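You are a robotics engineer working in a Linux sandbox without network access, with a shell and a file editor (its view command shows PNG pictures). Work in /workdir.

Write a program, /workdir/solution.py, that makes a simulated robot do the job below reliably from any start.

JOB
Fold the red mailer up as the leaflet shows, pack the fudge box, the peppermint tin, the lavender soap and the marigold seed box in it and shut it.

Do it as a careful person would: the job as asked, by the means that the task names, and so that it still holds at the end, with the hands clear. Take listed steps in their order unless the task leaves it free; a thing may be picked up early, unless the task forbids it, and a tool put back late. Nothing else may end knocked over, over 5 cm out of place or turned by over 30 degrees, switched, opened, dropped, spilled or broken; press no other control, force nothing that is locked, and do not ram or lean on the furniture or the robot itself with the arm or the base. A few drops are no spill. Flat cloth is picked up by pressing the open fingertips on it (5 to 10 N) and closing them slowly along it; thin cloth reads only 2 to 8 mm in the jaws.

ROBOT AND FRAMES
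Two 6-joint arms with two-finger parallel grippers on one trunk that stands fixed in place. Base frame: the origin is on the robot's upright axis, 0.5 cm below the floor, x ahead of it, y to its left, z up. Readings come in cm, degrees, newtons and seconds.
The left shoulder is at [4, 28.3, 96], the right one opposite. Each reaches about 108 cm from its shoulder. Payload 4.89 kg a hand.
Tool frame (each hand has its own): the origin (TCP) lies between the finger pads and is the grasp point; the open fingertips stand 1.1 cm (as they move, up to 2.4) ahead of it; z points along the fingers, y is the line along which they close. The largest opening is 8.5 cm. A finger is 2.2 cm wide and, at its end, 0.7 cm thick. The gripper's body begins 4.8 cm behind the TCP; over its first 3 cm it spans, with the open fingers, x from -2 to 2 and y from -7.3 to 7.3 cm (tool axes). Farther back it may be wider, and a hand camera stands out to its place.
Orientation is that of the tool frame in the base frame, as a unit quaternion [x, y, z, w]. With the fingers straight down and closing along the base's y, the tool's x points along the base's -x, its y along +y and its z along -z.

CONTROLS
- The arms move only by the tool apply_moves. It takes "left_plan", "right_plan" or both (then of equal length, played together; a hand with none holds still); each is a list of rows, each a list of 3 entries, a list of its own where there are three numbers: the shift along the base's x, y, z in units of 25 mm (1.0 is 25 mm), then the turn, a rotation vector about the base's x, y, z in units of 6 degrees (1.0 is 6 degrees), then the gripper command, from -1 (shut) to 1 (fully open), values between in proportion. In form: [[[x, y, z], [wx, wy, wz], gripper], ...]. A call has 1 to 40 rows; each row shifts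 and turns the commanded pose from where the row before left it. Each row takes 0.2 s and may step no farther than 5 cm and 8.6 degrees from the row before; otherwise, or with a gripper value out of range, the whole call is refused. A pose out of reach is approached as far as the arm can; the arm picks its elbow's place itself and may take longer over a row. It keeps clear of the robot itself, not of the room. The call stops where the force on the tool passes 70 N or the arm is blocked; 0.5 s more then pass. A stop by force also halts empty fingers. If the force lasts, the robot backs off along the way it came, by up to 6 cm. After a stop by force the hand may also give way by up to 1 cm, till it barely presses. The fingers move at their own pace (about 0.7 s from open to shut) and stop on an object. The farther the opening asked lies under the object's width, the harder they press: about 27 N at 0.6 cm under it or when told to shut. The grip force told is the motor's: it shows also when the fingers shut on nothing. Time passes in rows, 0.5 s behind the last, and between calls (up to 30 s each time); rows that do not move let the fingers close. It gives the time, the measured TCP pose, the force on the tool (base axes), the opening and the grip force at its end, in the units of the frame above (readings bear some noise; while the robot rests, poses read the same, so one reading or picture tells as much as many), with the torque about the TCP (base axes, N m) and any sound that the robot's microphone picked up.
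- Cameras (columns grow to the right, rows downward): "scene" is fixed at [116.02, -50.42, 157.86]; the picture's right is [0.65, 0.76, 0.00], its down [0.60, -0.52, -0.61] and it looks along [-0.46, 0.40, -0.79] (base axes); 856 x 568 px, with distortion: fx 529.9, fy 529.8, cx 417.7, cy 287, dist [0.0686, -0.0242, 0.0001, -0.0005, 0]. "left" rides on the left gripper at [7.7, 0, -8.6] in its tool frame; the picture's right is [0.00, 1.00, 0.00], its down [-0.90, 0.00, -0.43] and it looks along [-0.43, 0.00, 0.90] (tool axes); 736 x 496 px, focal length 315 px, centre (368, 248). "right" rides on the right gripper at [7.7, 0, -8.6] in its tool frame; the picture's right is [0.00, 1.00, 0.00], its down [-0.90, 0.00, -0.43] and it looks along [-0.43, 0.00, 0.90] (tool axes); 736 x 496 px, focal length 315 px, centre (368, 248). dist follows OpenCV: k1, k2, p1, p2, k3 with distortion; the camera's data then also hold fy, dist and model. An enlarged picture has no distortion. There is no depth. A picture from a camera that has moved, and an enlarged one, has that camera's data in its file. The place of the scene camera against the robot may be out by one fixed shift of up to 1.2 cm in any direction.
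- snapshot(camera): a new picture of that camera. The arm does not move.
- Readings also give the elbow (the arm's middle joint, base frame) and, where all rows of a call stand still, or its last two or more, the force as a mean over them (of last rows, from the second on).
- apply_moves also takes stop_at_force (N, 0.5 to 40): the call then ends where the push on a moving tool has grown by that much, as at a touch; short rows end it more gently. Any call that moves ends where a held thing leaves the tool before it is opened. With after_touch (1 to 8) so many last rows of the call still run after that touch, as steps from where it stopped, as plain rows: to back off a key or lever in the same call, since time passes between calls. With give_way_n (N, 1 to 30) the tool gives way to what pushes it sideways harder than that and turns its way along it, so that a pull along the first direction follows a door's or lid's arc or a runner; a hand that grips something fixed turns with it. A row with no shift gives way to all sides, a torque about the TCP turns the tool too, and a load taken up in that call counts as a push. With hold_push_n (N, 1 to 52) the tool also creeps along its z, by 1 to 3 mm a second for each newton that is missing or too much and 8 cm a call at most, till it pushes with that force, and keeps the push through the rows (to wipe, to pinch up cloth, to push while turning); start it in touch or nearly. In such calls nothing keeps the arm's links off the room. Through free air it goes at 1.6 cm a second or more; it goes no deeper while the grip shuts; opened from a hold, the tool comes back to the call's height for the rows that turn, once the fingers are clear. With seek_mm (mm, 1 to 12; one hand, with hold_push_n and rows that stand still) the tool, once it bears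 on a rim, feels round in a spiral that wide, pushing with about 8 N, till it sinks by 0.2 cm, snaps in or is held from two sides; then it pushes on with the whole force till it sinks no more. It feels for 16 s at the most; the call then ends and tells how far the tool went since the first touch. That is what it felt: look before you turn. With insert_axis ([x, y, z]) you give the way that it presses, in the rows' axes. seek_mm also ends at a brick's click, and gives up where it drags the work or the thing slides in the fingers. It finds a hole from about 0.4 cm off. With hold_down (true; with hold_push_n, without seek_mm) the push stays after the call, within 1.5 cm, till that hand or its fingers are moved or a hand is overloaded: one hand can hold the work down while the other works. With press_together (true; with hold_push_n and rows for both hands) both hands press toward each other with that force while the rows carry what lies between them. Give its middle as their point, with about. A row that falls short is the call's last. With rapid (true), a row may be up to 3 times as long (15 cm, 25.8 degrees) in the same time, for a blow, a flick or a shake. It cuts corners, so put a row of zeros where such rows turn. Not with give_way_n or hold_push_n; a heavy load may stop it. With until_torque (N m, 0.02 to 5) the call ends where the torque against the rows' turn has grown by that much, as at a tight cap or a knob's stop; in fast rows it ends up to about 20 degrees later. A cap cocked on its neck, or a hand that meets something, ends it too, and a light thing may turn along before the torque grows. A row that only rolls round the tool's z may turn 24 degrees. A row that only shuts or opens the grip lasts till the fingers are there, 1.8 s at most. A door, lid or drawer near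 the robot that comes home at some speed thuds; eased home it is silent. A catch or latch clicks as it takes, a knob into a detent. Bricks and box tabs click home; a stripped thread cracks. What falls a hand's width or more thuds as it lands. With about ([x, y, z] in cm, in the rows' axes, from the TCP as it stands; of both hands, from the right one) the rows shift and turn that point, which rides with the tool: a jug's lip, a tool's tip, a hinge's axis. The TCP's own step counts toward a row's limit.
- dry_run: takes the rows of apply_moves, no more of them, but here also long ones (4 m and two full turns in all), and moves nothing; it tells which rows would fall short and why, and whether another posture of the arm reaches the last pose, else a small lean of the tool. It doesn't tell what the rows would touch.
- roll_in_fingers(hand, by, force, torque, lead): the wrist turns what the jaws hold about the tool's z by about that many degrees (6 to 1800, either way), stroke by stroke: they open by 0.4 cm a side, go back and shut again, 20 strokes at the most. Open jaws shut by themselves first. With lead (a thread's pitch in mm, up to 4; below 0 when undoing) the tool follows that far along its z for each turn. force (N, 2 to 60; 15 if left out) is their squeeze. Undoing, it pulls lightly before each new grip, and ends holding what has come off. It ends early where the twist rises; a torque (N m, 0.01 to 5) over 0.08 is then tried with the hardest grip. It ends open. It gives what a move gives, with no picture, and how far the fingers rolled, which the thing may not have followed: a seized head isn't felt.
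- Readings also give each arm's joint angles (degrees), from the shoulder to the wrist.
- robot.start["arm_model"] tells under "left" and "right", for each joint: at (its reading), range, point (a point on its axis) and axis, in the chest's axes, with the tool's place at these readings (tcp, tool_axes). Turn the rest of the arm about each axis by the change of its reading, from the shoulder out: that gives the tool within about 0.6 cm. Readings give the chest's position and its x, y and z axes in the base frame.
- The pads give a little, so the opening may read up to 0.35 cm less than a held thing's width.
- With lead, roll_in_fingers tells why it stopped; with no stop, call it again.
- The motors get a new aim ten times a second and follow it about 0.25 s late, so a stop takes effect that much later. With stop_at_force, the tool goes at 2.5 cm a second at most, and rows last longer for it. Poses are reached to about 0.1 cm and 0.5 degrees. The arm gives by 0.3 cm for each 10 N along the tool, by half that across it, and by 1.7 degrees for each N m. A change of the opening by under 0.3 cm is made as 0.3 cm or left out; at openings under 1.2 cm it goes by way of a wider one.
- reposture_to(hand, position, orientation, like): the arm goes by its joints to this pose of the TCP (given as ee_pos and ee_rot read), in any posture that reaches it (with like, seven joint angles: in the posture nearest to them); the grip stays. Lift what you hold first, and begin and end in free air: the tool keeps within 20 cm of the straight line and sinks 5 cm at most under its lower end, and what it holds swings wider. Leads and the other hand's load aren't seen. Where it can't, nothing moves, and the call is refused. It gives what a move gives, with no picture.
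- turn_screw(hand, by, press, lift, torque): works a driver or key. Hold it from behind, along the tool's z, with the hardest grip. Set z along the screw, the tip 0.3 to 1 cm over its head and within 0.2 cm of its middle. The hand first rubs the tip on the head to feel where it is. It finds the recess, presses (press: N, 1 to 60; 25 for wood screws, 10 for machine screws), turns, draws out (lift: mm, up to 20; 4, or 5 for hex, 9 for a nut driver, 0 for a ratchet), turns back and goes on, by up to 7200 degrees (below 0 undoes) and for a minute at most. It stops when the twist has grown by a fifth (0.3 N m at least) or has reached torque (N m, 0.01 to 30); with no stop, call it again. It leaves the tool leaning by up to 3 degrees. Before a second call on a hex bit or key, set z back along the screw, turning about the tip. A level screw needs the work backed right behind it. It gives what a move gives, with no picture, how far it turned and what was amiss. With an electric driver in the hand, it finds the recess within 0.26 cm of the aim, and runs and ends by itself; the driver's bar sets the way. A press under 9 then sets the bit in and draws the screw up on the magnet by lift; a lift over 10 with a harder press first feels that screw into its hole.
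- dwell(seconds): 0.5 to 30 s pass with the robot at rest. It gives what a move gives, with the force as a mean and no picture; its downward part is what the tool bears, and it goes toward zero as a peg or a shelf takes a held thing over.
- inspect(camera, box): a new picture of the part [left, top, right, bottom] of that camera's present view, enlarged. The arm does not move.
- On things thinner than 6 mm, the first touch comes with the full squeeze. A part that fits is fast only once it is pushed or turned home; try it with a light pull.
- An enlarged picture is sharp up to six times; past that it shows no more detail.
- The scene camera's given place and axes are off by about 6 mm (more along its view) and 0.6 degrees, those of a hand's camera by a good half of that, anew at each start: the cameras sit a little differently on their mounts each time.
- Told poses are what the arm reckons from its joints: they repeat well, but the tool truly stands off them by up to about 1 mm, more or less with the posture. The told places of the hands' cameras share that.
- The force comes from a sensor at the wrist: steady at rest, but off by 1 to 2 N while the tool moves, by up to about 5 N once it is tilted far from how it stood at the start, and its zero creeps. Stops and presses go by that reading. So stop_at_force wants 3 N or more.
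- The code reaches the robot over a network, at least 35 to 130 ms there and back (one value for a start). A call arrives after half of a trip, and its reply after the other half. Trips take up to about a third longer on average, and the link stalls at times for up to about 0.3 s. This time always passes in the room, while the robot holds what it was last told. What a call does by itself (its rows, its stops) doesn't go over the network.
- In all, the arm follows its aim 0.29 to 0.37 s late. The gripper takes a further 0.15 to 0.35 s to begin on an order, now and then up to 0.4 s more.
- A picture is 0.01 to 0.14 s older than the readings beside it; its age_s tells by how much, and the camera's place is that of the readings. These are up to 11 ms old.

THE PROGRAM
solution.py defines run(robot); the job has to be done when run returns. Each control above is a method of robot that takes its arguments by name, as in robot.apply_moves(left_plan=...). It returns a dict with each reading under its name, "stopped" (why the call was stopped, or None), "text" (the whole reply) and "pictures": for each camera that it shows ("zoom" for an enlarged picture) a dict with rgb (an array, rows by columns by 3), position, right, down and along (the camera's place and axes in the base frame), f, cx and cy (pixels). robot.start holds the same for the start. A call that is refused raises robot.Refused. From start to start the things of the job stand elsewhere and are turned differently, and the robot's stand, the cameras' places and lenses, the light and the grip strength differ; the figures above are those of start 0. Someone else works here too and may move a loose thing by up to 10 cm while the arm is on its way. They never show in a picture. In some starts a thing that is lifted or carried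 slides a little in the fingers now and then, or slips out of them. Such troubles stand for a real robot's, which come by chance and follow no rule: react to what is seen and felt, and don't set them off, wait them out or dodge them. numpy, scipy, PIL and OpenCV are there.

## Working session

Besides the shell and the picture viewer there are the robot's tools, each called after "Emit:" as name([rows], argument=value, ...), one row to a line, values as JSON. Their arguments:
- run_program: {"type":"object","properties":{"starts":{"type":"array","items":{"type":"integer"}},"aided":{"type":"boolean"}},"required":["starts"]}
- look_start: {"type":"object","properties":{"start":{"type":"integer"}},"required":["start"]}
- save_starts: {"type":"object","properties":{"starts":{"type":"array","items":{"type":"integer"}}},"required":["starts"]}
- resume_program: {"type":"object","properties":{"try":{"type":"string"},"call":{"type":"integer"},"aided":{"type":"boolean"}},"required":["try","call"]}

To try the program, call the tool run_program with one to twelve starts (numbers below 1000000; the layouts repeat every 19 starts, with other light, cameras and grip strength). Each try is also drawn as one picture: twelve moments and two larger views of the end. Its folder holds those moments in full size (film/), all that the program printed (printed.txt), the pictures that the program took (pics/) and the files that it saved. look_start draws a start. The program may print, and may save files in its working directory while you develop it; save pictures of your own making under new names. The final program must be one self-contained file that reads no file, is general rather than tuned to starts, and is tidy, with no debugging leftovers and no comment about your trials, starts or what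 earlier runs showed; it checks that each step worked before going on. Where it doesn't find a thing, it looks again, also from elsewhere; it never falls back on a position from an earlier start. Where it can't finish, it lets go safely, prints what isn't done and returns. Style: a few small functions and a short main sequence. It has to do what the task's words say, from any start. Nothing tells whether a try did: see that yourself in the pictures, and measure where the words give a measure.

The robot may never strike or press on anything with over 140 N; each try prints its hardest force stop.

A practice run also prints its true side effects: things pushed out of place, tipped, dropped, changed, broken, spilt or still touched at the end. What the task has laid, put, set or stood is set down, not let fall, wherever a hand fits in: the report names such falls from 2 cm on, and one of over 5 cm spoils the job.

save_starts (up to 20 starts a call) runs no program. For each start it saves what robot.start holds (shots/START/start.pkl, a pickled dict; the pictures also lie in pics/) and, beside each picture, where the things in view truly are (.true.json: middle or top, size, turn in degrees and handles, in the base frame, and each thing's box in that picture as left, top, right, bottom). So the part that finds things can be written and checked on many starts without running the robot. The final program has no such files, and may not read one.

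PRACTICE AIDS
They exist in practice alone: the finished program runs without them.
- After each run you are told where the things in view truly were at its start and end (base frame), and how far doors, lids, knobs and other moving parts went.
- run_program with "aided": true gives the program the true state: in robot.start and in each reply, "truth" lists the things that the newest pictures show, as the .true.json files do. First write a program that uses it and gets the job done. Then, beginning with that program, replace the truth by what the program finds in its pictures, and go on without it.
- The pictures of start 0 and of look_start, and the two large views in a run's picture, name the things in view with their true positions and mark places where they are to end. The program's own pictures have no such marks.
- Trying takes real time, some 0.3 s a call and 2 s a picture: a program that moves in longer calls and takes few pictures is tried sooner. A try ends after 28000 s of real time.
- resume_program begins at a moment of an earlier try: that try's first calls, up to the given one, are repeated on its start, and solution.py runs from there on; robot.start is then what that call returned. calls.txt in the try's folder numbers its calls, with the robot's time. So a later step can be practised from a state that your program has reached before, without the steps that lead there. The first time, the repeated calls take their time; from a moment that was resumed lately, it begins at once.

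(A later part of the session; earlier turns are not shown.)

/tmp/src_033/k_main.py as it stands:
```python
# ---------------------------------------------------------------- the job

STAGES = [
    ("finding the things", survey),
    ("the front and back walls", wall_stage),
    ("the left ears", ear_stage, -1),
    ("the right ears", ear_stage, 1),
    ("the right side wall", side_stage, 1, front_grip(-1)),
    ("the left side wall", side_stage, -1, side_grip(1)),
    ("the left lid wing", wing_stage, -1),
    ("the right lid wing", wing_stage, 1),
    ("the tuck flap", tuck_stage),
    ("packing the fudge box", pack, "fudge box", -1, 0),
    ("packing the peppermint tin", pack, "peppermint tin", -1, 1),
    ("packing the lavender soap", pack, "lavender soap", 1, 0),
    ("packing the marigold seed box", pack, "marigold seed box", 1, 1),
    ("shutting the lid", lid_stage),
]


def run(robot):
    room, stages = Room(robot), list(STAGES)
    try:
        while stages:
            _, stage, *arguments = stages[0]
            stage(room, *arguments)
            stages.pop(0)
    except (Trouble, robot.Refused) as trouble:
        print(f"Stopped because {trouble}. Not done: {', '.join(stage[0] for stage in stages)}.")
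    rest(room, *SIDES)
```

```bash
cd /workdir && cat src/g_poses.py
```

```text
# ---------------------------------------------------------------- poses on the mailer

def flat_press(point, camera, lean, w):
    """The edges of both open fingertips on the flat card."""
    return tip(point + CARD * Z, tool(camera, lean * camera), w, edge=camera)


def floor_press(s):
    return flat_press(vec(-3.5 * s, 3.5), Y, 25, 6)


def back_press(s):
    return flat_press(vec(5 * s, 10.8), s * X, 25, 5)


def side_press(s):
    return flat_press(vec(17.5 * s, 0), s * X, 25, 7.5)


def front_grip(s):
    return tip(vec(4.2 * s, -HALF_DEPTH, 3.6), tool(s * X, 12 * s * X))


def side_grip(s):
    return tip(vec(9 * s, -3, 3.5), tool(-Y, -15 * Y))


def top_press(s, x=8.85):
    """The open jaws astride the top edge of a finished side wall."""
    return tip(vec(x * s, 0, WALL_TOP + 0.05), tool(-Y, 52 * s * X), 1.4, finger=-s * X)


class Flap(NamedTuple):
    """A panel that is pushed up from below at its free edge, by a hand with this camera side and lean."""
    hinge: np.ndarray
    outward: np.ndarray
    length: float
    camera: np.ndarray
    lean: float

    def point(self, angle, radius):
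        """A point of the underside when the flap stands at an angle."""
        return self.hinge + CARD / 2 * Z + rot(np.cross(self.outward, Z), angle) @ (radius * self.outward - CARD / 2 * Z)

    def corner(self, point, finger=1, yaw=0.0, roll=0.0, lean=0.0, depth=0.0):
        """The outer corner of one fingertip at a point, or `depth` past it."""
        along = np.cross(Z, self.outward)
        R = rot(along, lean) @ rot(Z, yaw) @ rot(self.outward, roll) @ tool(self.camera)
        return tip(point + 1.35 * finger * along + depth * R[:, 2], R, 1.3, -self.outward, finger * along, 0.7)

    def push(self, angle, depth=2.0):
        """The fingers behind the flap, overlapping it by `depth`."""
        if angle < 90 - self.lean:
            return self.corner(self.point(angle, self.length), lean=self.lean, depth=depth)
        return self.corner(self.point(angle, self.length - depth), lean=self.lean)


def front_flap(s):
    return Flap(vec(3.5 * s, -HALF_DEPTH), -Y, 6.25, -Y, 25)


def back_flap(s):
    return Flap(vec(3.5 * s, HALF_DEPTH), Y, 22.8, -Y, 12)


def side_flap(s):
    return Flap(vec(HALF_WIDTH * s, 0), s * X, 12.82, s * X, 20)


def floor_tilt(s, angle):
    """Pinching the front wall, with the floor tilted up about the back crease."""
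    pose = tip(vec(4.5 * s, -HALF_DEPTH, 3.4), tool(s * X)).swung(vec(0, -HALF_DEPTH, CARD / 2), X, 2 + 0.4 * angle)
    return pose.swung(vec(0, HALF_DEPTH, CARD / 2), -X, angle)


def from_side(s, x, y, z=3.0, turn=0.0):
    """The shut fingertips at a point, coming low from one side."""
    return tip(vec(s * x, y, z), rot(Z, -s * turn) @ tool(-Y, 50 * s * X))


def ear_push(s, end, angle):
    """The fingertips behind the front (end -1) or back (end +1) ear."""
    radius = np.interp(angle, [-58, -30, 15], [6.1, 4.4, 4])
    turn = np.interp(angle, [0, 135], [0, 30]) if end > 0 else 0
    return from_side(s, 9 + radius * cos(angle), end * (5.83 - radius * sin(angle)), 2.6, turn)


def astride_side(s, x, z, w, lean=0.0):
    """The jaws astride a side wall, with the inner fingertip at x and z."""
    return tip(vec(s * x, -0.3, z), tool(-Y, s * lean * X), w, finger=-s * X)


def beside_wing(s, x, y, z=12.3):
    return tip(vec(s * x, y, z), tool(s * X, 55 * s * X), 5.5)


def wing_push(s, angle, back=7.5):
    """The front finger folds a wing while the other one, at y = back, stays behind the lid."""
    point = vec(s * WING_HINGE, HALF_DEPTH, 12.3) + rot(Z, -s * angle) @ vec(3.7 * s, CARD / 2)
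    w = min(back - point[1], 6) if angle > 80 else 5.5
    return tip(point, tool(s * X, 55 * s * X), w, edge=Z, finger=-Y)


def on_lid(angle, radius, lift=0.0):
    """A point on the lid, which stands upright at angle 0 and is shut at 90."""
    return LID_HINGE + rot(X, angle) @ vec(0, lift, radius)


def tuck_pinch(angle):
    crease = on_lid(0, LID_LENGTH) + 2 * X
    return tip(crease + 2 * Z, tool(X)).swung(crease, X, angle)


def lid_cup(lid, tuck):
    """One finger on the tuck flap and one behind the lid, which hold them at these angles."""
    front = on_lid(lid, LID_LENGTH) + rot(X, lid + tuck) @ vec(0, CARD / 2, 3)
    span = on_lid(lid, LID_LENGTH - 3, CARD / 2) - front
    return tip(front, tool(X, min(20, -bearing(span[1:])) * Y), norm(span), finger=-Y)


def lid_press(lid):
    return tip(on_lid(lid, 8, CARD / 2), tool(X, -20 * Y), 6.5, finger=Y)


# ---------------------------------------------------------------- strokes of the working hand

def pry(hand, flap, squeeze):
    """Lift a flat flap by the friction of one fingertip on its edge, and slip the other one under it."""
    def at_edge(out, z, finger=1, yaw=13, roll=0):
        return flap.corner(flap.point(0, flap.length + out) + z * Z, finger, yaw, roll)

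    hand.approach(at_edge(1.2, 6))
    hand.go(at_edge(1, 1))
    lag, force = hand.lag, hand.force
    # Where the flap juts out over the table's edge, nothing is felt and the fingers start lower.
    for depth in (0.25, 0.55, 0.85):
        hand.go(at_edge(0.8, -depth), step=0.4)
        if (hand.force - force)[2] > 1.5:
            break
    flap = flap._replace(hinge=flap.hinge + ((hand.lag - lag)[2] - depth) * Z)
    hand.go(at_edge(0.8, -0.03), at_edge(-0.4, -0.03), step=0.3)
    flap = flap._replace(hinge=flap.hinge + ((hand.lag - lag) @ flap.outward - 0.4) * flap.outward)
    hand.go(at_edge(-squeeze, -0.03), at_edge(-squeeze, 0.62, roll=14.3), step=0.6, turn=5)
    radius = flap.length - squeeze
    under = [flap.corner(flap.point(np.degrees(np.arcsin(z / radius)), radius), -1, -13 * (1 - part), 14.3 * (1 - part),
                         flap.lean * part, 0.55) for z, part in ((1, 0.3), (1.6, 0.7), (2.2, 1))]
    hand.go(at_edge(-squeeze, 0.62, 1, 0, 14.3), at_edge(-squeeze, -0.03, -1, -13, 14.3), *under, step=0.6, turn=5)
    flap = flap._replace(hinge=flap.hinge * [1, 1, 0])
    hand.go(*(flap.corner(flap.point(angle, radius), lean=flap.lean, depth=0.55)
              for angle in range(10, 46, 5) if radius * sin(angle) > 2.4), step=2.5)
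    return flap


def get_under(hand, flap, angle, squeeze=0.3):
    """Bring the fingers under a flap that stands at an angle, and raise it to 45 degrees at least."""
    if angle < 12:
        return pry(hand, flap, squeeze)
    start = np.clip(angle - 18, 12, 55)
    hand.approach(flap.push(start, 0).shifted(2 * flap.outward))
    hand.go(*(flap.push(each, 1) for each in np.linspace(start, max(start, 45), 4)))
    return flap


def fold_front(hand, angle=0):
    """Fold the front wall so far over that it springs back upright."""
    flap = get_under(hand, front_flap(hand.side), angle)
    hand.go(flap.push(55, 1.2), *(flap.push(each, 1.6) for each in (70, 85, 100, 115, 128, 141)), step=1.5)
    hand.bear(flap.push(154, 1.5))
    hand.go(*(flap.push(each, 1.6) for each in (140, 120, 100, 80, 66)), flap.push(55, -5), step=2)


def fold_back(hand, angle=30, peak=157):
    """Fold the back wall, with the lid as its lever, so far over that it springs back upright."""
    flap = get_under(hand, back_flap(hand.side), angle)
    hand.go(*map(flap.push, range(60, 111, 10)), step=4)
    hand.go(flap.push(120, 5), flap.push(130, 9), flap.push(134, 14), flap.push(136, 17.8), step=3)
    hand.bear(flap.push(peak, 17.8))
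    hand.go(flap.push(130, 17), flap.push(115, 9), *map(flap.push, (100, 90, 80, 70)), flap.push(70, -4), step=4)


def fold_ear(hand, end):
    s = hand.side
    gate, behind = from_side(s, 17, 0), ear_push(s, end, -58)
    hand.approach(gate.raised(2))
    hand.go(behind.shifted(4 * s * X), behind)
    hand.go(*(ear_push(s, end, angle) for angle in (-30, -5, 15, 35, 55, 75, 90, 105, 120, 140)), step=1.6)
    hand.wait(4)
    hand.go(*(ear_push(s, end, angle) for angle in (120, 105, 90, 75, 60, 45)), gate.raised(2), step=2)


def right_back(hand):
    """Nudge the back wall by its lid, from behind and from the front, till it stands just short of upright."""
    s, gate = hand.side, from_side(hand.side, 17, 0, 15)
    hand.approach(gate)
    hand.go(from_side(s, 17, 15.5, 15), from_side(s, 7.3, 15.5, 14))
    hand.go(from_side(s, 7.3, 9, 11.7), from_side(s, 7.3, 5.85, 11.7), step=1.5)
    hand.wait(2)
    hand.go(from_side(s, 7.3, 10, 11.7), from_side(s, 17, 10, 15), gate, from_side(s, 7.3, 1.5, 11.7))
    hand.go(from_side(s, 7.3, 4.85, 11.7), step=0.7)
    hand.go(from_side(s, 7.3, 1.5, 11.7), gate.raised(3))


def raise_side(hand, angle=0):
    """Set a side's foot crease, so that its flap stands slanting."""
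    flap = get_under(hand, side_flap(hand.side), angle, 0.22)
    hand.go(flap.push(55, 1), flap.push(65, 1.6), flap.push(75), flap.push(92), step=2)
    hand.wait(2)
    hand.go(*map(flap.push, (75, 60, 45, 35)), flap.push(35, -3), step=3)


def roll_side(hand, radius=11):
    """Push a side upright, roll its inner half down over the ears and squeeze the two halves together."""
    def behind(angle, reach=radius):
        x, z = HALF_WIDTH + 1.2 + reach * cos(angle), max(CARD / 2 + reach * sin(angle), 4.1)
        return astride_side(s, x, z, 4.3, np.interp(angle, [20, 65], [35, 15]))

    s = hand.side
    hand.approach(behind(22, 15))
    hand.go(behind(20, radius + 0.7), *map(behind, (35, 50, 65, 80, 90)), step=2)
    over = ((8.5, 11, 4.3, 15), (6.8, 9.5, 4, 20), (6.5, 8.2, 3.8, 20), (6.4, 7, 3.8, 15), (6.4, 5, 3.4, 5), (6.4, 1.5, 3.4, 0))
    if hand.go(*(astride_side(s, x, min(z, radius), w, lean) for x, z, w, lean in over), step=0.5, stop_at_force=30):
        raise Trouble("the side's inner half caught on something")
    hand.go(*(astride_side(s, *at) for at in ((6.4, 0.6, 3.4), (7.5, 0.6, 2.1), (8.3, 0.85, 1.25), (9, 0.95, 0))), step=0.3)
    hand.expect(3, patience=20)
    hand.go(astride_side(s, 7.5, 1.5, 3))
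    hand.go(astride_side(s, 7.5, 9, 3))


def seat_tabs(hand, x=8.85):
    pose = top_press(hand.side, x)
    hand.approach(pose.raised(2.5))
    hand.go(pose.raised(-1.3), step=0.7)
    hand.go(pose.raised(1), pose.raised(4), step=0.8)


def fold_wing(hand):
    s = hand.side
    hand.approach(beside_wing(s, 17, 0))
    hand.go(beside_wing(s, 17, 11.5), beside_wing(s, 12, 11.5, 11.4))
    hand.go(*(wing_push(s, angle) for angle in (-15, 0, 20, 45, 70, 90)), step=1.2)
    hand.go(wing_push(s, 110, 7.3), wing_push(s, 125, 6.3), wing_push(s, 155, 5.85), step=0.6)
    hand.wait(3)
    hand.go(wing_push(s, 125, 6.5), wing_push(s, 105, 7.3), wing_push(s, 85), wing_push(s, 60), beside_wing(s, 17, 3),
            step=1.2)


def fold_tuck(hand):
    hand.approach(tuck_pinch(0).backed(5).opened(7))
    hand.go(tuck_pinch(0).opened(7))
    hand.go(tuck_pinch(0))
    hand.go(*map(tuck_pinch, np.linspace(0, 82, 13)))
    hand.wait(3)
    hand.go(*map(tuck_pinch, np.linspace(82, 48, 7)))
    hand.go(tuck_pinch(48).opened(3))
    hand.go(tuck_pinch(48).opened(3).backed(5))


def close_lid(hand, angle=0):
    """Lower the lid with its tuck flap bent in behind the front wall, and press it home."""
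    angle = min(angle, 45)
    hand.approach(lid_cup(angle - 8, 40).raised(5))
    hand.go(lid_cup(angle - 8, 40), lid_cup(angle, 52))
    hand.go(*(lid_cup(lid, 65) for lid in np.linspace(angle, 50, 6)[1:]), step=1.5)
    hand.go(*(lid_cup(51, tuck) for tuck in (75, 85, 95, 105, 115, 122)), step=0.7, turn=4)
    hand.go(lid_cup(61, 120), lid_cup(68, 113), step=0.7, turn=4)
    hand.go(lid_press(70), lid_press(70), turn=4)
    if hand.go(lid_press(78), lid_press(86), step=0.5, stop_at_force=18):
        raise Trouble("a flap of the lid caught on a wall")
    hand.go(lid_press(94), step=0.5)
    hand.wait(3)
    hand.go(lid_press(90).raised(1), step=0.3)
    hand.go(lid_press(90).raised(10))


class Rehearsal:
    """Stands in for a hand, and notes the poses of strokes without moving."""
    lag = force = np.zeros(3)

    def __init__(self, side, *strokes):
        self.side, self.poses = side, []
        for stroke in strokes:
            stroke(self)

    def go(self, *path, **_):
        self.poses += path

    approach = bear = go

    def wait(self, *_, **__):
        pass

    expect = wait
```

```bash
cd /workdir && cat src/j_fold.py src/k_main.py; cat my/build.py; cat my/lg.sh my/sum.sh my/tr.sh
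```

```text
# ---------------------------------------------------------------- stages of the folding

def measure(room, expected):
    """Note the angles of creases as the pictures show them."""
    if expected:
        mailer, views = room.mailer, room.look()
        mailer.angles.update(expected)
        locate(room, views)
        for name in expected:
            mailer.angles[name] = fold_angle(views, mailer, name, room.leaflet)


def work(side, hold, *strokes):
    """An entry for Needs.work, with only those poses that differ clearly."""
    poses = Rehearsal(side, *strokes).poses
    distinct = {(*np.round(pose.backed(24).p / 3), *np.round(4 * pose.R[:, 0])): pose for pose in poses}
    return side, list(distinct.values()), hold


def front_stage(room):
    angle = room.mailer.angles.get("front", 0)
    needs = min((Needs([work(s, floor_press(-s), fold_front)], (vec(0, 12),), (vec(3.5 * s, -13),)) for s in SIDES),
                key=lambda needs: best_place(room, needs)[0])
    if angle < 12:
        room.work_spot = best_place(room, back_needs(-1))[1].origin
        push_blank(room, needs)
        calibrate(room)
    s, _, press = needs.work[0]
    room.hand(-s).press(press)
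    fold_front(room.hand(s), angle)
    room.mailer.angles.update({("front ear", k): EARS_BENT_OUT for k in SIDES})
    room.hand(-s).release()


def back_needs(s):
    tilts = [floor_tilt(s, angle) for angle in (0, 35, 70)]
    return Needs([(-s, [back_press(-s), side_press(-s)], tilts[0]), (s, tilts, back_press(-s)),
                  (-s, [back_press(-s).raised(14)], tilts[1]), work(s, side_press(-s), fold_back)],
                 (vec(-18 * s, 0), vec(0, 14)))


def crease_back(room, hand, holder):
    """Start the back crease by tilting the floor up, so that the lid comes off the table."""
    s = hand.side
    hand.go(floor_tilt(s, 0).raised(0.1))
    holder.press(back_press(-s))
    hand.go(*(floor_tilt(s, angle) for angle in np.linspace(0, 70, 9)))
    hand.wait(2)
    hand.go(*(floor_tilt(s, angle) for angle in np.linspace(70, 36, 5)))
    holder.release()
    holder.go(back_press(-s).raised(14))
    hand.go(*(floor_tilt(s, angle) for angle in np.linspace(36, 0, 5)))
    hand.expect(1)
    measure(room, {"back": 33})
    if room.mailer.angles["back"] < 18:
        raise Trouble("the back crease did not give")


def back_stage(room):
    mailer = room.mailer
    s = min(SIDES, key=lambda s: best_place(room, back_needs(s))[0])
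    hand, holder = hold_at(room, back_needs(s)), room.hand(-s)
    if mailer.angles.get("back", 0) < 40:
        crease_back(room, hand, holder)
    holder.press(side_press(-s))
    hand.unpinch()
    for peak in (157, 163):
        fold_back(hand, mailer.angles["back"], peak)
        mailer.angles.update({("back ear", k): EARS_BENT_OUT for k in SIDES})
        rest(room, s)
        measure(room, {"back": 90})
        if not 18 <= mailer.angles["back"] < 87:
            break
    holder.release()


def ear_stage(room, s):
    strokes = [partial(fold_ear, end=end) for end, name in ((1, "back ear"), (-1, "front ear"))
               if room.mailer.angles[name, s] < 66] or [right_back]
    holder = hold_at(room, Needs([work(s, front_grip(-s), *strokes)]))
    for stroke in strokes:
        stroke(room.hand(s))
    holder.unpinch()


def raise_stage(room, s):
    holder = hold_at(room, Needs([work(s, front_grip(-s), raise_side)], pried=(vec(23 * s, 0),)))
    raise_side(room.hand(s), room.mailer.angles.get(("outer", s), 0))
    holder.unpinch()


def roll_stage(room, s):
    hand, angles = room.hand(s), room.mailer.angles
    grip, strokes = (side_grip(-s), []) if ("inner", -s) in angles else (front_grip(-s), [right_back])
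    holder = hold_at(room, Needs([work(s, grip, *strokes, roll_side, seat_tabs)]))
    if strokes:
        right_back(hand)
        angles["back"] = 88
    try:
        roll_side(hand, 7 if ("inner", s) in angles else 11)
        angles.update({(name, s): 90 for name in ("outer", "top", "inner", "front ear", "back ear")}, back=90)
        for x in (8.85, 8.6, 9.1):
            seat_tabs(hand, x)
            if room.rig.clicks >= 2:
                break
        else:
            raise Trouble("the tabs did not click home")
    except Trouble:
        # A side that is not locked springs open and stays bent like a hook.
        angles.update({("outer", s): 51, ("top", s): 45, ("inner", s): 45})
        raise
    room.rig.clicks = 0
    holder.unpinch()


def wing_stage(room, s):
    holder = hold_at(room, Needs([work(s, side_grip(-s), fold_wing)]))
    fold_wing(room.hand(s))
    holder.unpinch()


def lid_stage(room, stroke):
    """Work on the lid, at a place where the mailer can be packed as well."""
    packing = [pose for s in SIDES for pose in way_in(Good("any", vec(0, 0)), s)]
    needs = Needs([(1, packing[:1], side_grip(-1)), work(1, top_press(-1), fold_tuck, close_lid),
                   (1, packing, None), (-1, packing, None)], (vec(0, -10),))
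    if not lies_at(room.mailer, best_place(room, needs)[1]):
        hold_at(room, needs).unpinch()
    room.hand(-1).press(top_press(-1))
    stroke(room.hand(1))
    room.hand(-1).release()


def shut(room):
    lid_stage(room, partial(close_lid, angle=room.mailer.angles.get("lid", 0)))


# ---------------------------------------------------------------- the job

def stages():
    """Title, action and, for each crease that is checked after it, the usual and the least angle."""
    walls = {"back": (87, 60), "front": (87, 57)}
    yield "finding the things", survey, {}
    yield "the front wall", front_stage, {"front": (90, 66)}
    yield "the back wall", back_stage, walls
    for s in (-1, 1):
        ears = {("back ear", s): (84, 57), ("front ear", s): (84, 57)}
        yield f"the {NAME[s]} ears", partial(ear_stage, s=s), {**ears, **walls}
    for s in SIDES:
        yield f"raising the {NAME[s]} side", partial(raise_stage, s=s), {("outer", s): (51, 36)}
    for s in SIDES:
        yield f"locking the {NAME[s]} side", partial(roll_stage, s=s), {}
    for s in SIDES:
        yield f"the {NAME[s]} lid wing", partial(wing_stage, s=s), {("wing", s): (87, 66)}
    yield "the tuck flap", partial(lid_stage, stroke=fold_tuck), {"tuck": (45, 24)}
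    for name, s in zip(GOODS, (-1, -1, 1, 1)):
        yield f"packing the {name}", partial(pack, name=name, s=s), {}
    yield "shutting the lid", shut, {"tuck": (90, 0), "lid": (90, 81)}


def let_go(room):
    """Put back what a hand carries, and take the hands off the mailer."""
    if load := room.rig.load:
        set_down(room, load.good, [load.grasp.raised(1.5), load.grasp])
    for hand in sorted((room.hand(side, WORLD) for side in SIDES), key=lambda hand: hand.grip):
        if hand.aim.p[2] < 105:
            pose = hand.measured.opened(min(OPEN, hand.measured.w + 2))
            hand.go(pose)
            hand.go(pose.backed(6), step=2)
    rest(room)


def carry_out(room, action, folds):
    """Do a stage, and do it again if it did not work; gives what was wrong at the last try, if anything."""
    wrong = None
    for _ in range(4):
        try:
            if wrong:
                let_go(room)
                measure(room, {name: room.mailer.angles.get(name, 0) for name in folds})
            action(room)
            rest(room)
            measure(room, {name: usual for name, (usual, _) in folds.items()})
            if all(room.mailer.angles[name] >= least for name, (_, least) in folds.items()):
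                return None
            wrong = "a fold did not stay"
        except (Trouble, room.rig.robot.Refused) as trouble:
            wrong = trouble
    return wrong


def run(robot):
    room, todo = Room(robot), list(stages())
    for done, (_, action, folds) in enumerate(todo):
        if wrong := carry_out(room, action, folds):
            print(f"Stopped because {wrong}. Not done: {', '.join(title for title, _, _ in todo[done:])}.")
            with suppress(Trouble, robot.Refused):
                let_go(room)
            return
"""build.py [final] [upto=K] [resume=RUN:START:K] [extra=FILE]"""
import sys,glob,base64,zlib,pickle
o=dict(a.split('=') if '=' in a else (a,1) for a in sys.argv[1:])
s=''.join(open(f).read() for f in sorted(glob.glob('/workdir/src/[a-z]_*.py')))
if 'extra' in o: s+=open(o['extra']).read()
if 'final' not in o:
    w=open('/workdir/my/wrap.py').read().replace('_UPTO = 99',f"_UPTO = {o.get('upto',99)}")
    if 'resume' in o:
        r,st,k=o['resume'].split(':'); f=glob.glob(f'/workdir/runs/{int(r):03d}_start{st}/state_{k}.pkl')[0]; b=open(f,'rb').read()
        w=w.replace('_RESUME = None',f"_RESUME = _pk.loads(_zl.decompress(_b64.b64decode({base64.b64encode(zlib.compress(b))!r})))")
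        print(f.split('/')[3],'call',pickle.loads(b)['n'])
    s+=w
compile(s,'solution.py','exec'); open('/workdir/solution.py','w').write(s); print(s.count('\n'),'lines')
for d in /workdir/runs/$(printf %03d $1)_start${2:-*}; do echo "== $(basename $d)"; sed 's/  */ /g; s/\[ /[/g; s/_stage//; s/hold_at\///' $d/log.txt; done
for d in /workdir/runs/$(printf %03d $1)_start${2:-*}; do echo "== $(basename $d)"; sed 's/  */ /g; s/\[ /[/g; s/_stage//g; s/hold_at\///; s/stopped in row//; s/the held thing left the tool.*/LEFT/' $d/log.txt | awk '/^#/{st=$1; if (st==last) print; last=st} /MOVED|TROUBLE|PRINT|EXC|END|STOP|inside False/{print st,$0} /heard/&&!/click/{print st,$0}' | sed 's/Not done.*//' | cut -c1-210; done
# tr.sh RUN START FROM TO
awk -v a=$3 -v b=$4 '$1>=a && $1<=b' /workdir/runs/$(printf %03d $1)_start$2/trace.txt | sed 's/  */ /g; s/\[ /[/g; s/ \]/]/g; s/_stage//; s/hold_at\///; s/approach\/travel/appr/; s/wait\/wait/wait/; s/[lr]\[[-0-9. ]* [34][0-9]\.[0-9]*\] F\[[-0-9 ]*\] w8\.[0-9]* //g; s/^\([0-9]*\) [a-z_\/]*\/\([a-z_]*\/[a-z_]*\) /\1 \2 /'
```

```bash
cd /workdir && ls runs/056_start28 runs/056_start28/film && sh my/lg.sh 056 28 | cut -c1-220 | head -70
```

```text
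runs/056_start28:
calls.txt
film
film.png
log.txt
meas_141.pkl
meas_164.pkl
meas_225.pkl
meas_231.pkl
meas_261.pkl
meas_291.pkl
meas_320.pkl
meas_351.pkl
meas_436.pkl
meas_461.pkl
meas_499.pkl
meas_765.pkl
meas_806.pkl
meas_809.pkl
meas_839.pkl
meas_842.pkl
meas_872.pkl
pics
printed.txt
solution.py
state_1.pkl
state_10.pkl
state_11.pkl
state_12.pkl
state_13.pkl
state_14.pkl
state_15.pkl
state_16.pkl
state_2.pkl
state_3.pkl
state_4.pkl
state_5.pkl
state_6.pkl
state_7.pkl
state_8.pkl
state_9.pkl
trace.txt

runs/056_start28/film:
00_0s.png
01_145s.png
02_293s.png
03_525s.png
04_819s.png
05_905s.png
06_1145s.png
07_1298s.png
08_1425s.png
09_1526s.png
10_1537s.png
11_1581s.png
== 046_start28sed: can't read /workdir/runs/046_start28/log.txt: No such file or directory
```

```bash
cd /workdir && sh my/lg.sh 56 28 | cut -c1-200 | head -60; sh my/tr.sh 56 28 20 90 | cut -c1-190
```

```text
== 056_start28
#0 finding the things call 0 t=0
 loc 12 p6 feel_table 0.1 n595 e[0 3 1] 1 
 sight p6 fudge True [79.7 3.4] 57 e[3. 2.] -3 ds[-0.4 -0.5 -0.4] tilt0
 sight p6 peppe True [66.6 -92.9] 175 e[-12. -880.] -1 ds[-2.5 -0.5 -0.1] tilt0
 sight p6 laven True [73.1 -66. ] 305 e[5. -0.] 1 ds[-0.2 -0.3 -0.2] tilt0
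 sight p6 marig True [71.3 -82.5] 215 e[-8. -6.] -26 ds[-1.1 -0.7 -0.2] tilt0
#1 the front wall call 17 t=32
 place 20 [74.3 -6. ] -34
 place 20 [72.3 -8. ] -118
 place 45 [70.3 -18. ] -34
 place 20 [72.3 -8. ] -118
 sight p7 fudge True [79.5 3.9] 53 e[-0. -3.] 1 ds[-0.2 -0.1 -0.2] tilt0
 STOP 36 front/push_blank/clear_zone/move_aside/pick_up/squeeze stopped in row 1 (right hand): the held thing left the tool;
 36 front/push_blank/clear_zone/move_aside/pick_up/squeeze heard: crack
 loc 72 p10 push_blank 0.0 n288 e[0 3 1] 1 
 loc 78 p13 push_blank/push_along 0.6 n197 e[0 3 1] 0 
 MOVED 79 front/push_blank/push_along/follow/see peppermint tin [-2.2 6.9 0. ]
 loc 82 p16 push_blank/push_along 0.7 n199 e[-1 2 1] 0 
 MOVED 83 front/push_blank/push_along/follow/see peppermint tin [-0.1 14.2 -70.8]
 83 front/push_blank/push_along/follow heard: thud
 MOVED 84 front/push_blank/push_along/locate/look/see peppermint tin [-0.9 0.1 -0.5]
 MOVED 85 front/push_blank/push_along/locate/look/see peppermint tin [-1.6 0.9 -2.5]
 MOVED 86 front/push_blank/push_along/locate/look/see peppermint tin [-0.3 0.2 -0.2]
 loc 86 p19 push_blank/push_along 0.7 n222 e[-2 2 1] -0 
 place 6 [72.5 -8.4] -119
 loc 109 p26 calibrate 0.1 n791 e[-2 2 1] 0 
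 loc 115 p30 press 0.1 n546 e[0 0 1] -0 
 loc 122 p33 fold_front/get_under/pry 0.1 n378 e[0 1 1] -0 
 loc 141 p36 measure 0.9 n677 e[-1 0 1] -0 fw=87 lfe=-25 rfe=-52
 meas 141 p36 front:90 | 
#2 the back wall call 141 t=245
 place 112 [65.4 -10.8] -119
 place 33 [69.4 -16.8] -35
 place 33 [69.4 -16.8] -35
 loc 146 p39 pinch 0.1 n576 e[-1 0 1] -0 rfe=-25
 loc 164 p42 crease_back/measure 0.3 n151 e[1 -1 1] -1 bw=30
 meas 164 p42 back:30 | 
 loc 175 p45 fold_back/get_under 0.1 n205 e[0 -1 1] -0 
 loc 225 p48 measure 0.2 n297 e[-1 0 1] 0 bw=92 fw=81 lbe=-49 rbe=-26
 meas 225 p48 back:93 | 
 loc 231 p51 measure 0.0 n403 e[-1 0 1] 0 
 meas 231 p51 back:93 front:87 | 
#3 the left ears call 231 t=392
 place 6 [73.3 -6.8] -46
 loc 236 p54 pinch 0.1 n284 e[0 0 1] 0 
 loc 261 p57 measure 0.4 n485 e[0 1 1] 0 bw=78 fw=87 lbe=80 lfe=92
 meas 261 p57 back ear:84 front ear:84 back:78 front:90 | 
#4 the right ears call 261 t=458
 place 6 [71.6 -7.1] -76
 loc 266 p60 pinch 0.1 n362 e[-1 1 1] 0 
 loc 291 p63 measure 0.1 n479 e[-1 0 1] 0 rbe=82 rfe=92
 meas 291 p63 back ear:84 front ear:84 back:78 front:87 | 
#5 raising the right side call 291 t=525
 place 2 [71.6 -7.1] -76
 loc 296 p66 pinch 0.0 n372 e[-1 0 1] 0 
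 loc 320 p69 measure 0.4 n306 e[2 -1 1] -0 rbe=89 row=45
 meas 320 p69 outer:48 | 
#6 raising the left side call 320 t=581
 place 2 [71.7 -6.7] -76
21 pick_up/travel r[-41. -16.6 7.] F[1 2 1] w8.53 e[0 3 1] 1 
22 travel/wait r[-41. -16.6 7.] F[1 2 1] w8.53 e[0 3 1] 1 
23 move_aside/pick_up r[-41. -16.7 2.9] F[0 2 1] w6.73 e[0 3 1] 1 
24 pick_up/squeeze r[-40.9 -16.7 2.9] F[0 1 1] w4.43 e[0 3 1] 1 
25 squeeze/wait r[-40.9 -16.7 2.9] F[0 1 1] w4.43 e[0 3 1] 1 
26 holds/wait r[-40.9 -16.7 2.9] F[0 1 1] w4.43 e[0 3 1] 1 
27 holds/wait r[-41. -16.7 2.9] F[0 1 1] w4.43 e[0 3 1] 1 
28 holds/wait r[-40.9 -16.7 2.9] F[0 1 1] w4.43 e[0 3 1] 1 
29 pick_up/squeeze r[-41. -16.7 2.9] F[0 1 1] w6.73 e[0 3 1] 1 
30 pick_up/squeeze r[-41. -16.7 2.9] F[0 2 1] w4.25 e[0 3 1] 1 
31 squeeze/wait r[-41. -16.7 2.9] F[0 1 1] w4.25 e[0 3 1] 1 
32 holds/wait r[-41. -16.7 2.9] F[0 1 1] w4.25 e[0 3 1] 1 
33 holds/wait r[-41. -16.7 2.9] F[0 1 1] w4.25 e[0 3 1] 1 
34 holds/wait r[-41. -16.7 2.9] F[0 2 1] w4.25 e[0 3 1] 1 
35 pick_up/squeeze r[-40.9 -16.7 2.9] F[0 1 1] w6.73 e[0 3 1] 1 
36 pick_up/squeeze r[-40.9 -16.7 2.9] F[0 1 1] w4.03 e[0 3 1] 1 
37 pick_up/squeeze r[-40.9 -16.7 2.9] F[0 1 1] w4.03 e[0 3 1] 1 
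38 squeeze/wait r[-40.9 -16.7 2.9] F[0 2 1] w4.03 e[0 3 1] 1 
39 holds/wait r[-40.9 -16.7 2.9] F[0 2 1] w4.03 e[0 3 1] 1 
40 holds/wait r[-40.9 -16.7 2.9] F[0 2 0] w4.03 e[0 3 1] 1 
41 holds/wait r[-40.9 -16.7 2.9] F[0 1 1] w4.03 e[0 3 1] 1 
42 pick_up/squeeze r[-40.9 -16.7 2.9] F[0 1 0] w6.73 e[0 3 1] 1 
43 pick_up/squeeze r[-40.9 -16.7 2.9] F[0 1 1] w3.84 e[0 3 1] 1 
44 squeeze/wait r[-40.9 -16.7 2.9] F[0 1 1] w3.84 e[0 3 1] 1 
45 holds/wait r[-40.9 -16.7 2.9] F[0 1 1] w3.84 e[0 3 1] 1 
46 holds/wait r[-40.9 -16.7 2.9] F[0 2 0] w3.84 e[0 3 1] 1 
47 holds/wait r[-40.9 -16.7 2.9] F[0 2 1] w3.84 e[0 3 1] 1 
48 pick_up/squeeze r[-40.9 -16.7 2.9] F[0 2 1] w6.73 e[0 3 1] 1 
49 pick_up/squeeze r[-40.9 -16.7 2.9] F[0 2 1] w3.63 e[0 3 1] 1 
50 squeeze/wait r[-40.9 -16.7 2.9] F[0 2 1] w3.63 g1 e[0 3 1] 1 
51 holds/wait r[-40.9 -16.7 2.9] F[0 2 1] w3.63 g1 e[0 3 1] 1 
52 holds/wait r[-40.9 -16.7 2.9] F[0 1 1] w3.63 e[0 3 1] 1 
53 holds/wait r[-40.9 -16.7 2.9] F[0 2 1] w3.63 g1 e[0 3 1] 1 
54 pick_up/squeeze r[-40.9 -16.7 2.9] F[0 1 1] w6.76 e[0 3 1] 1 
55 pick_up/squeeze r[-40.9 -16.7 2.9] F[1 1 1] w3.56 g9 e[0 3 1] 1 
56 squeeze/wait r[-40.9 -16.7 2.9] F[0 1 1] w3.56 g9 e[0 3 1] 1 
57 move_aside/pick_up r[-40.9 -16.7 4.4] F[0 2 -2] w3.56 g9 e[0 3 1] 1 
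58 set_down/travel r[20.7 31.7 4.5] F[0 1 1] w3.56 g9 e[0 3 1] 1 
59 travel/wait r[20.7 31.7 4.4] F[-1 1 1] w3.56 g9 e[0 3 1] 1 
60 move_aside/set_down r[20.6 31.7 2.9] F[-1 2 2] w3.56 g9 e[0 3 1] 1 
61 move_aside/set_down r[20.6 31.6 2.9] F[-1 2 1] w4.59 e[0 3 1] 1 
62 move_aside/set_down r[20.6 31.7 5.8] F[-1 2 1] w4.59 e[0 3 1] 1 
63 move_aside/set_down r[20.5 31.8 6.5] F[-1 2 1] w4.59 e[0 3 1] 1 
64 rest/travel e[0 3 1] 1 
65 travel/wait e[0 3 1] 1 
66 push_blank/travel r[15.8 7.8 5.3] F[0 1 1] w0.0 g34 e[0 3 1] 1 
67 travel/wait r[15.8 7.8 5.4] F[0 1 1] w0.0 g34 e[0 3 1] 1 
68 push_blank/travel l[-15.8 -8.6 5.8] F[0 -1 1] w0.0 g38 r[15.9 7.7 5.4] F[0 1 1] w0.0 g34 e[0 3 1] 1 
69 travel/wait l[-15.8 -8.6 5.8] F[0 -1 0] w0.0 g38 r[15.9 7.7 5.4] F[0 1 1] w0.0 g34 e[0 3 1] 1 
73 push_along/follow l[-15.9 -8.6 2.6] F[0 -1 5] w0.0 g38 r[15.8 7.8 2.4] F[1 0 8] w0.0 g34 e[0 3 1] 1 
74 push_along/follow l[-15.3 -8. 2.7] F[0 -1 3] w0.0 g38 r[15.1 7.1 2.4] F[0 2 2] w0.0 g35 e[1 2 1] -0 
75 push_along/follow l[-24.1 -13.3 2.5] F[1 1 4] w0.0 g38 r[5.5 2.3 2.4] F[1 1 3] w0.0 g35 e[-92 -47 1] 1 
79 push_along/follow l[-23.9 -13.7 2.4] F[2 1 5] w0.0 g38 r[5.2 2.4 2.4] F[1 1 4] w0.0 g34 e[-93 -50 1] 2 
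83 push_along/follow l[-24.2 -13.4 2.4] F[1 1 4] w0.0 g38 r[5. 2.8 2.4] F[2 1 5] w0.0 g35 e[-97 -47 1] 2 
87 push_along/follow l[-15.7 -8.4 2.6] F[0 0 -1] w0.0 g38 r[15.1 7.6 2.6] F[0 0 0] w0.0 g35 e[-2 2 1] -0 
88 push_blank/push_along l[-15.6 -8.4 8.6] F[0 0 0] w0.0 g38 r[15.2 7.6 8.6] F[0 1 0] w0.0 g35 e[-2 2 1] -0 
89 rest/travel r[15.1 7.6 8.6] F[0 1 0] w0.0 g35 e[-2 2 1] -0 
90 travel/wait r[15.1 7.6 8.6] F[0 1 1] w0.0 g35 e[-2 2 1] -0 
```

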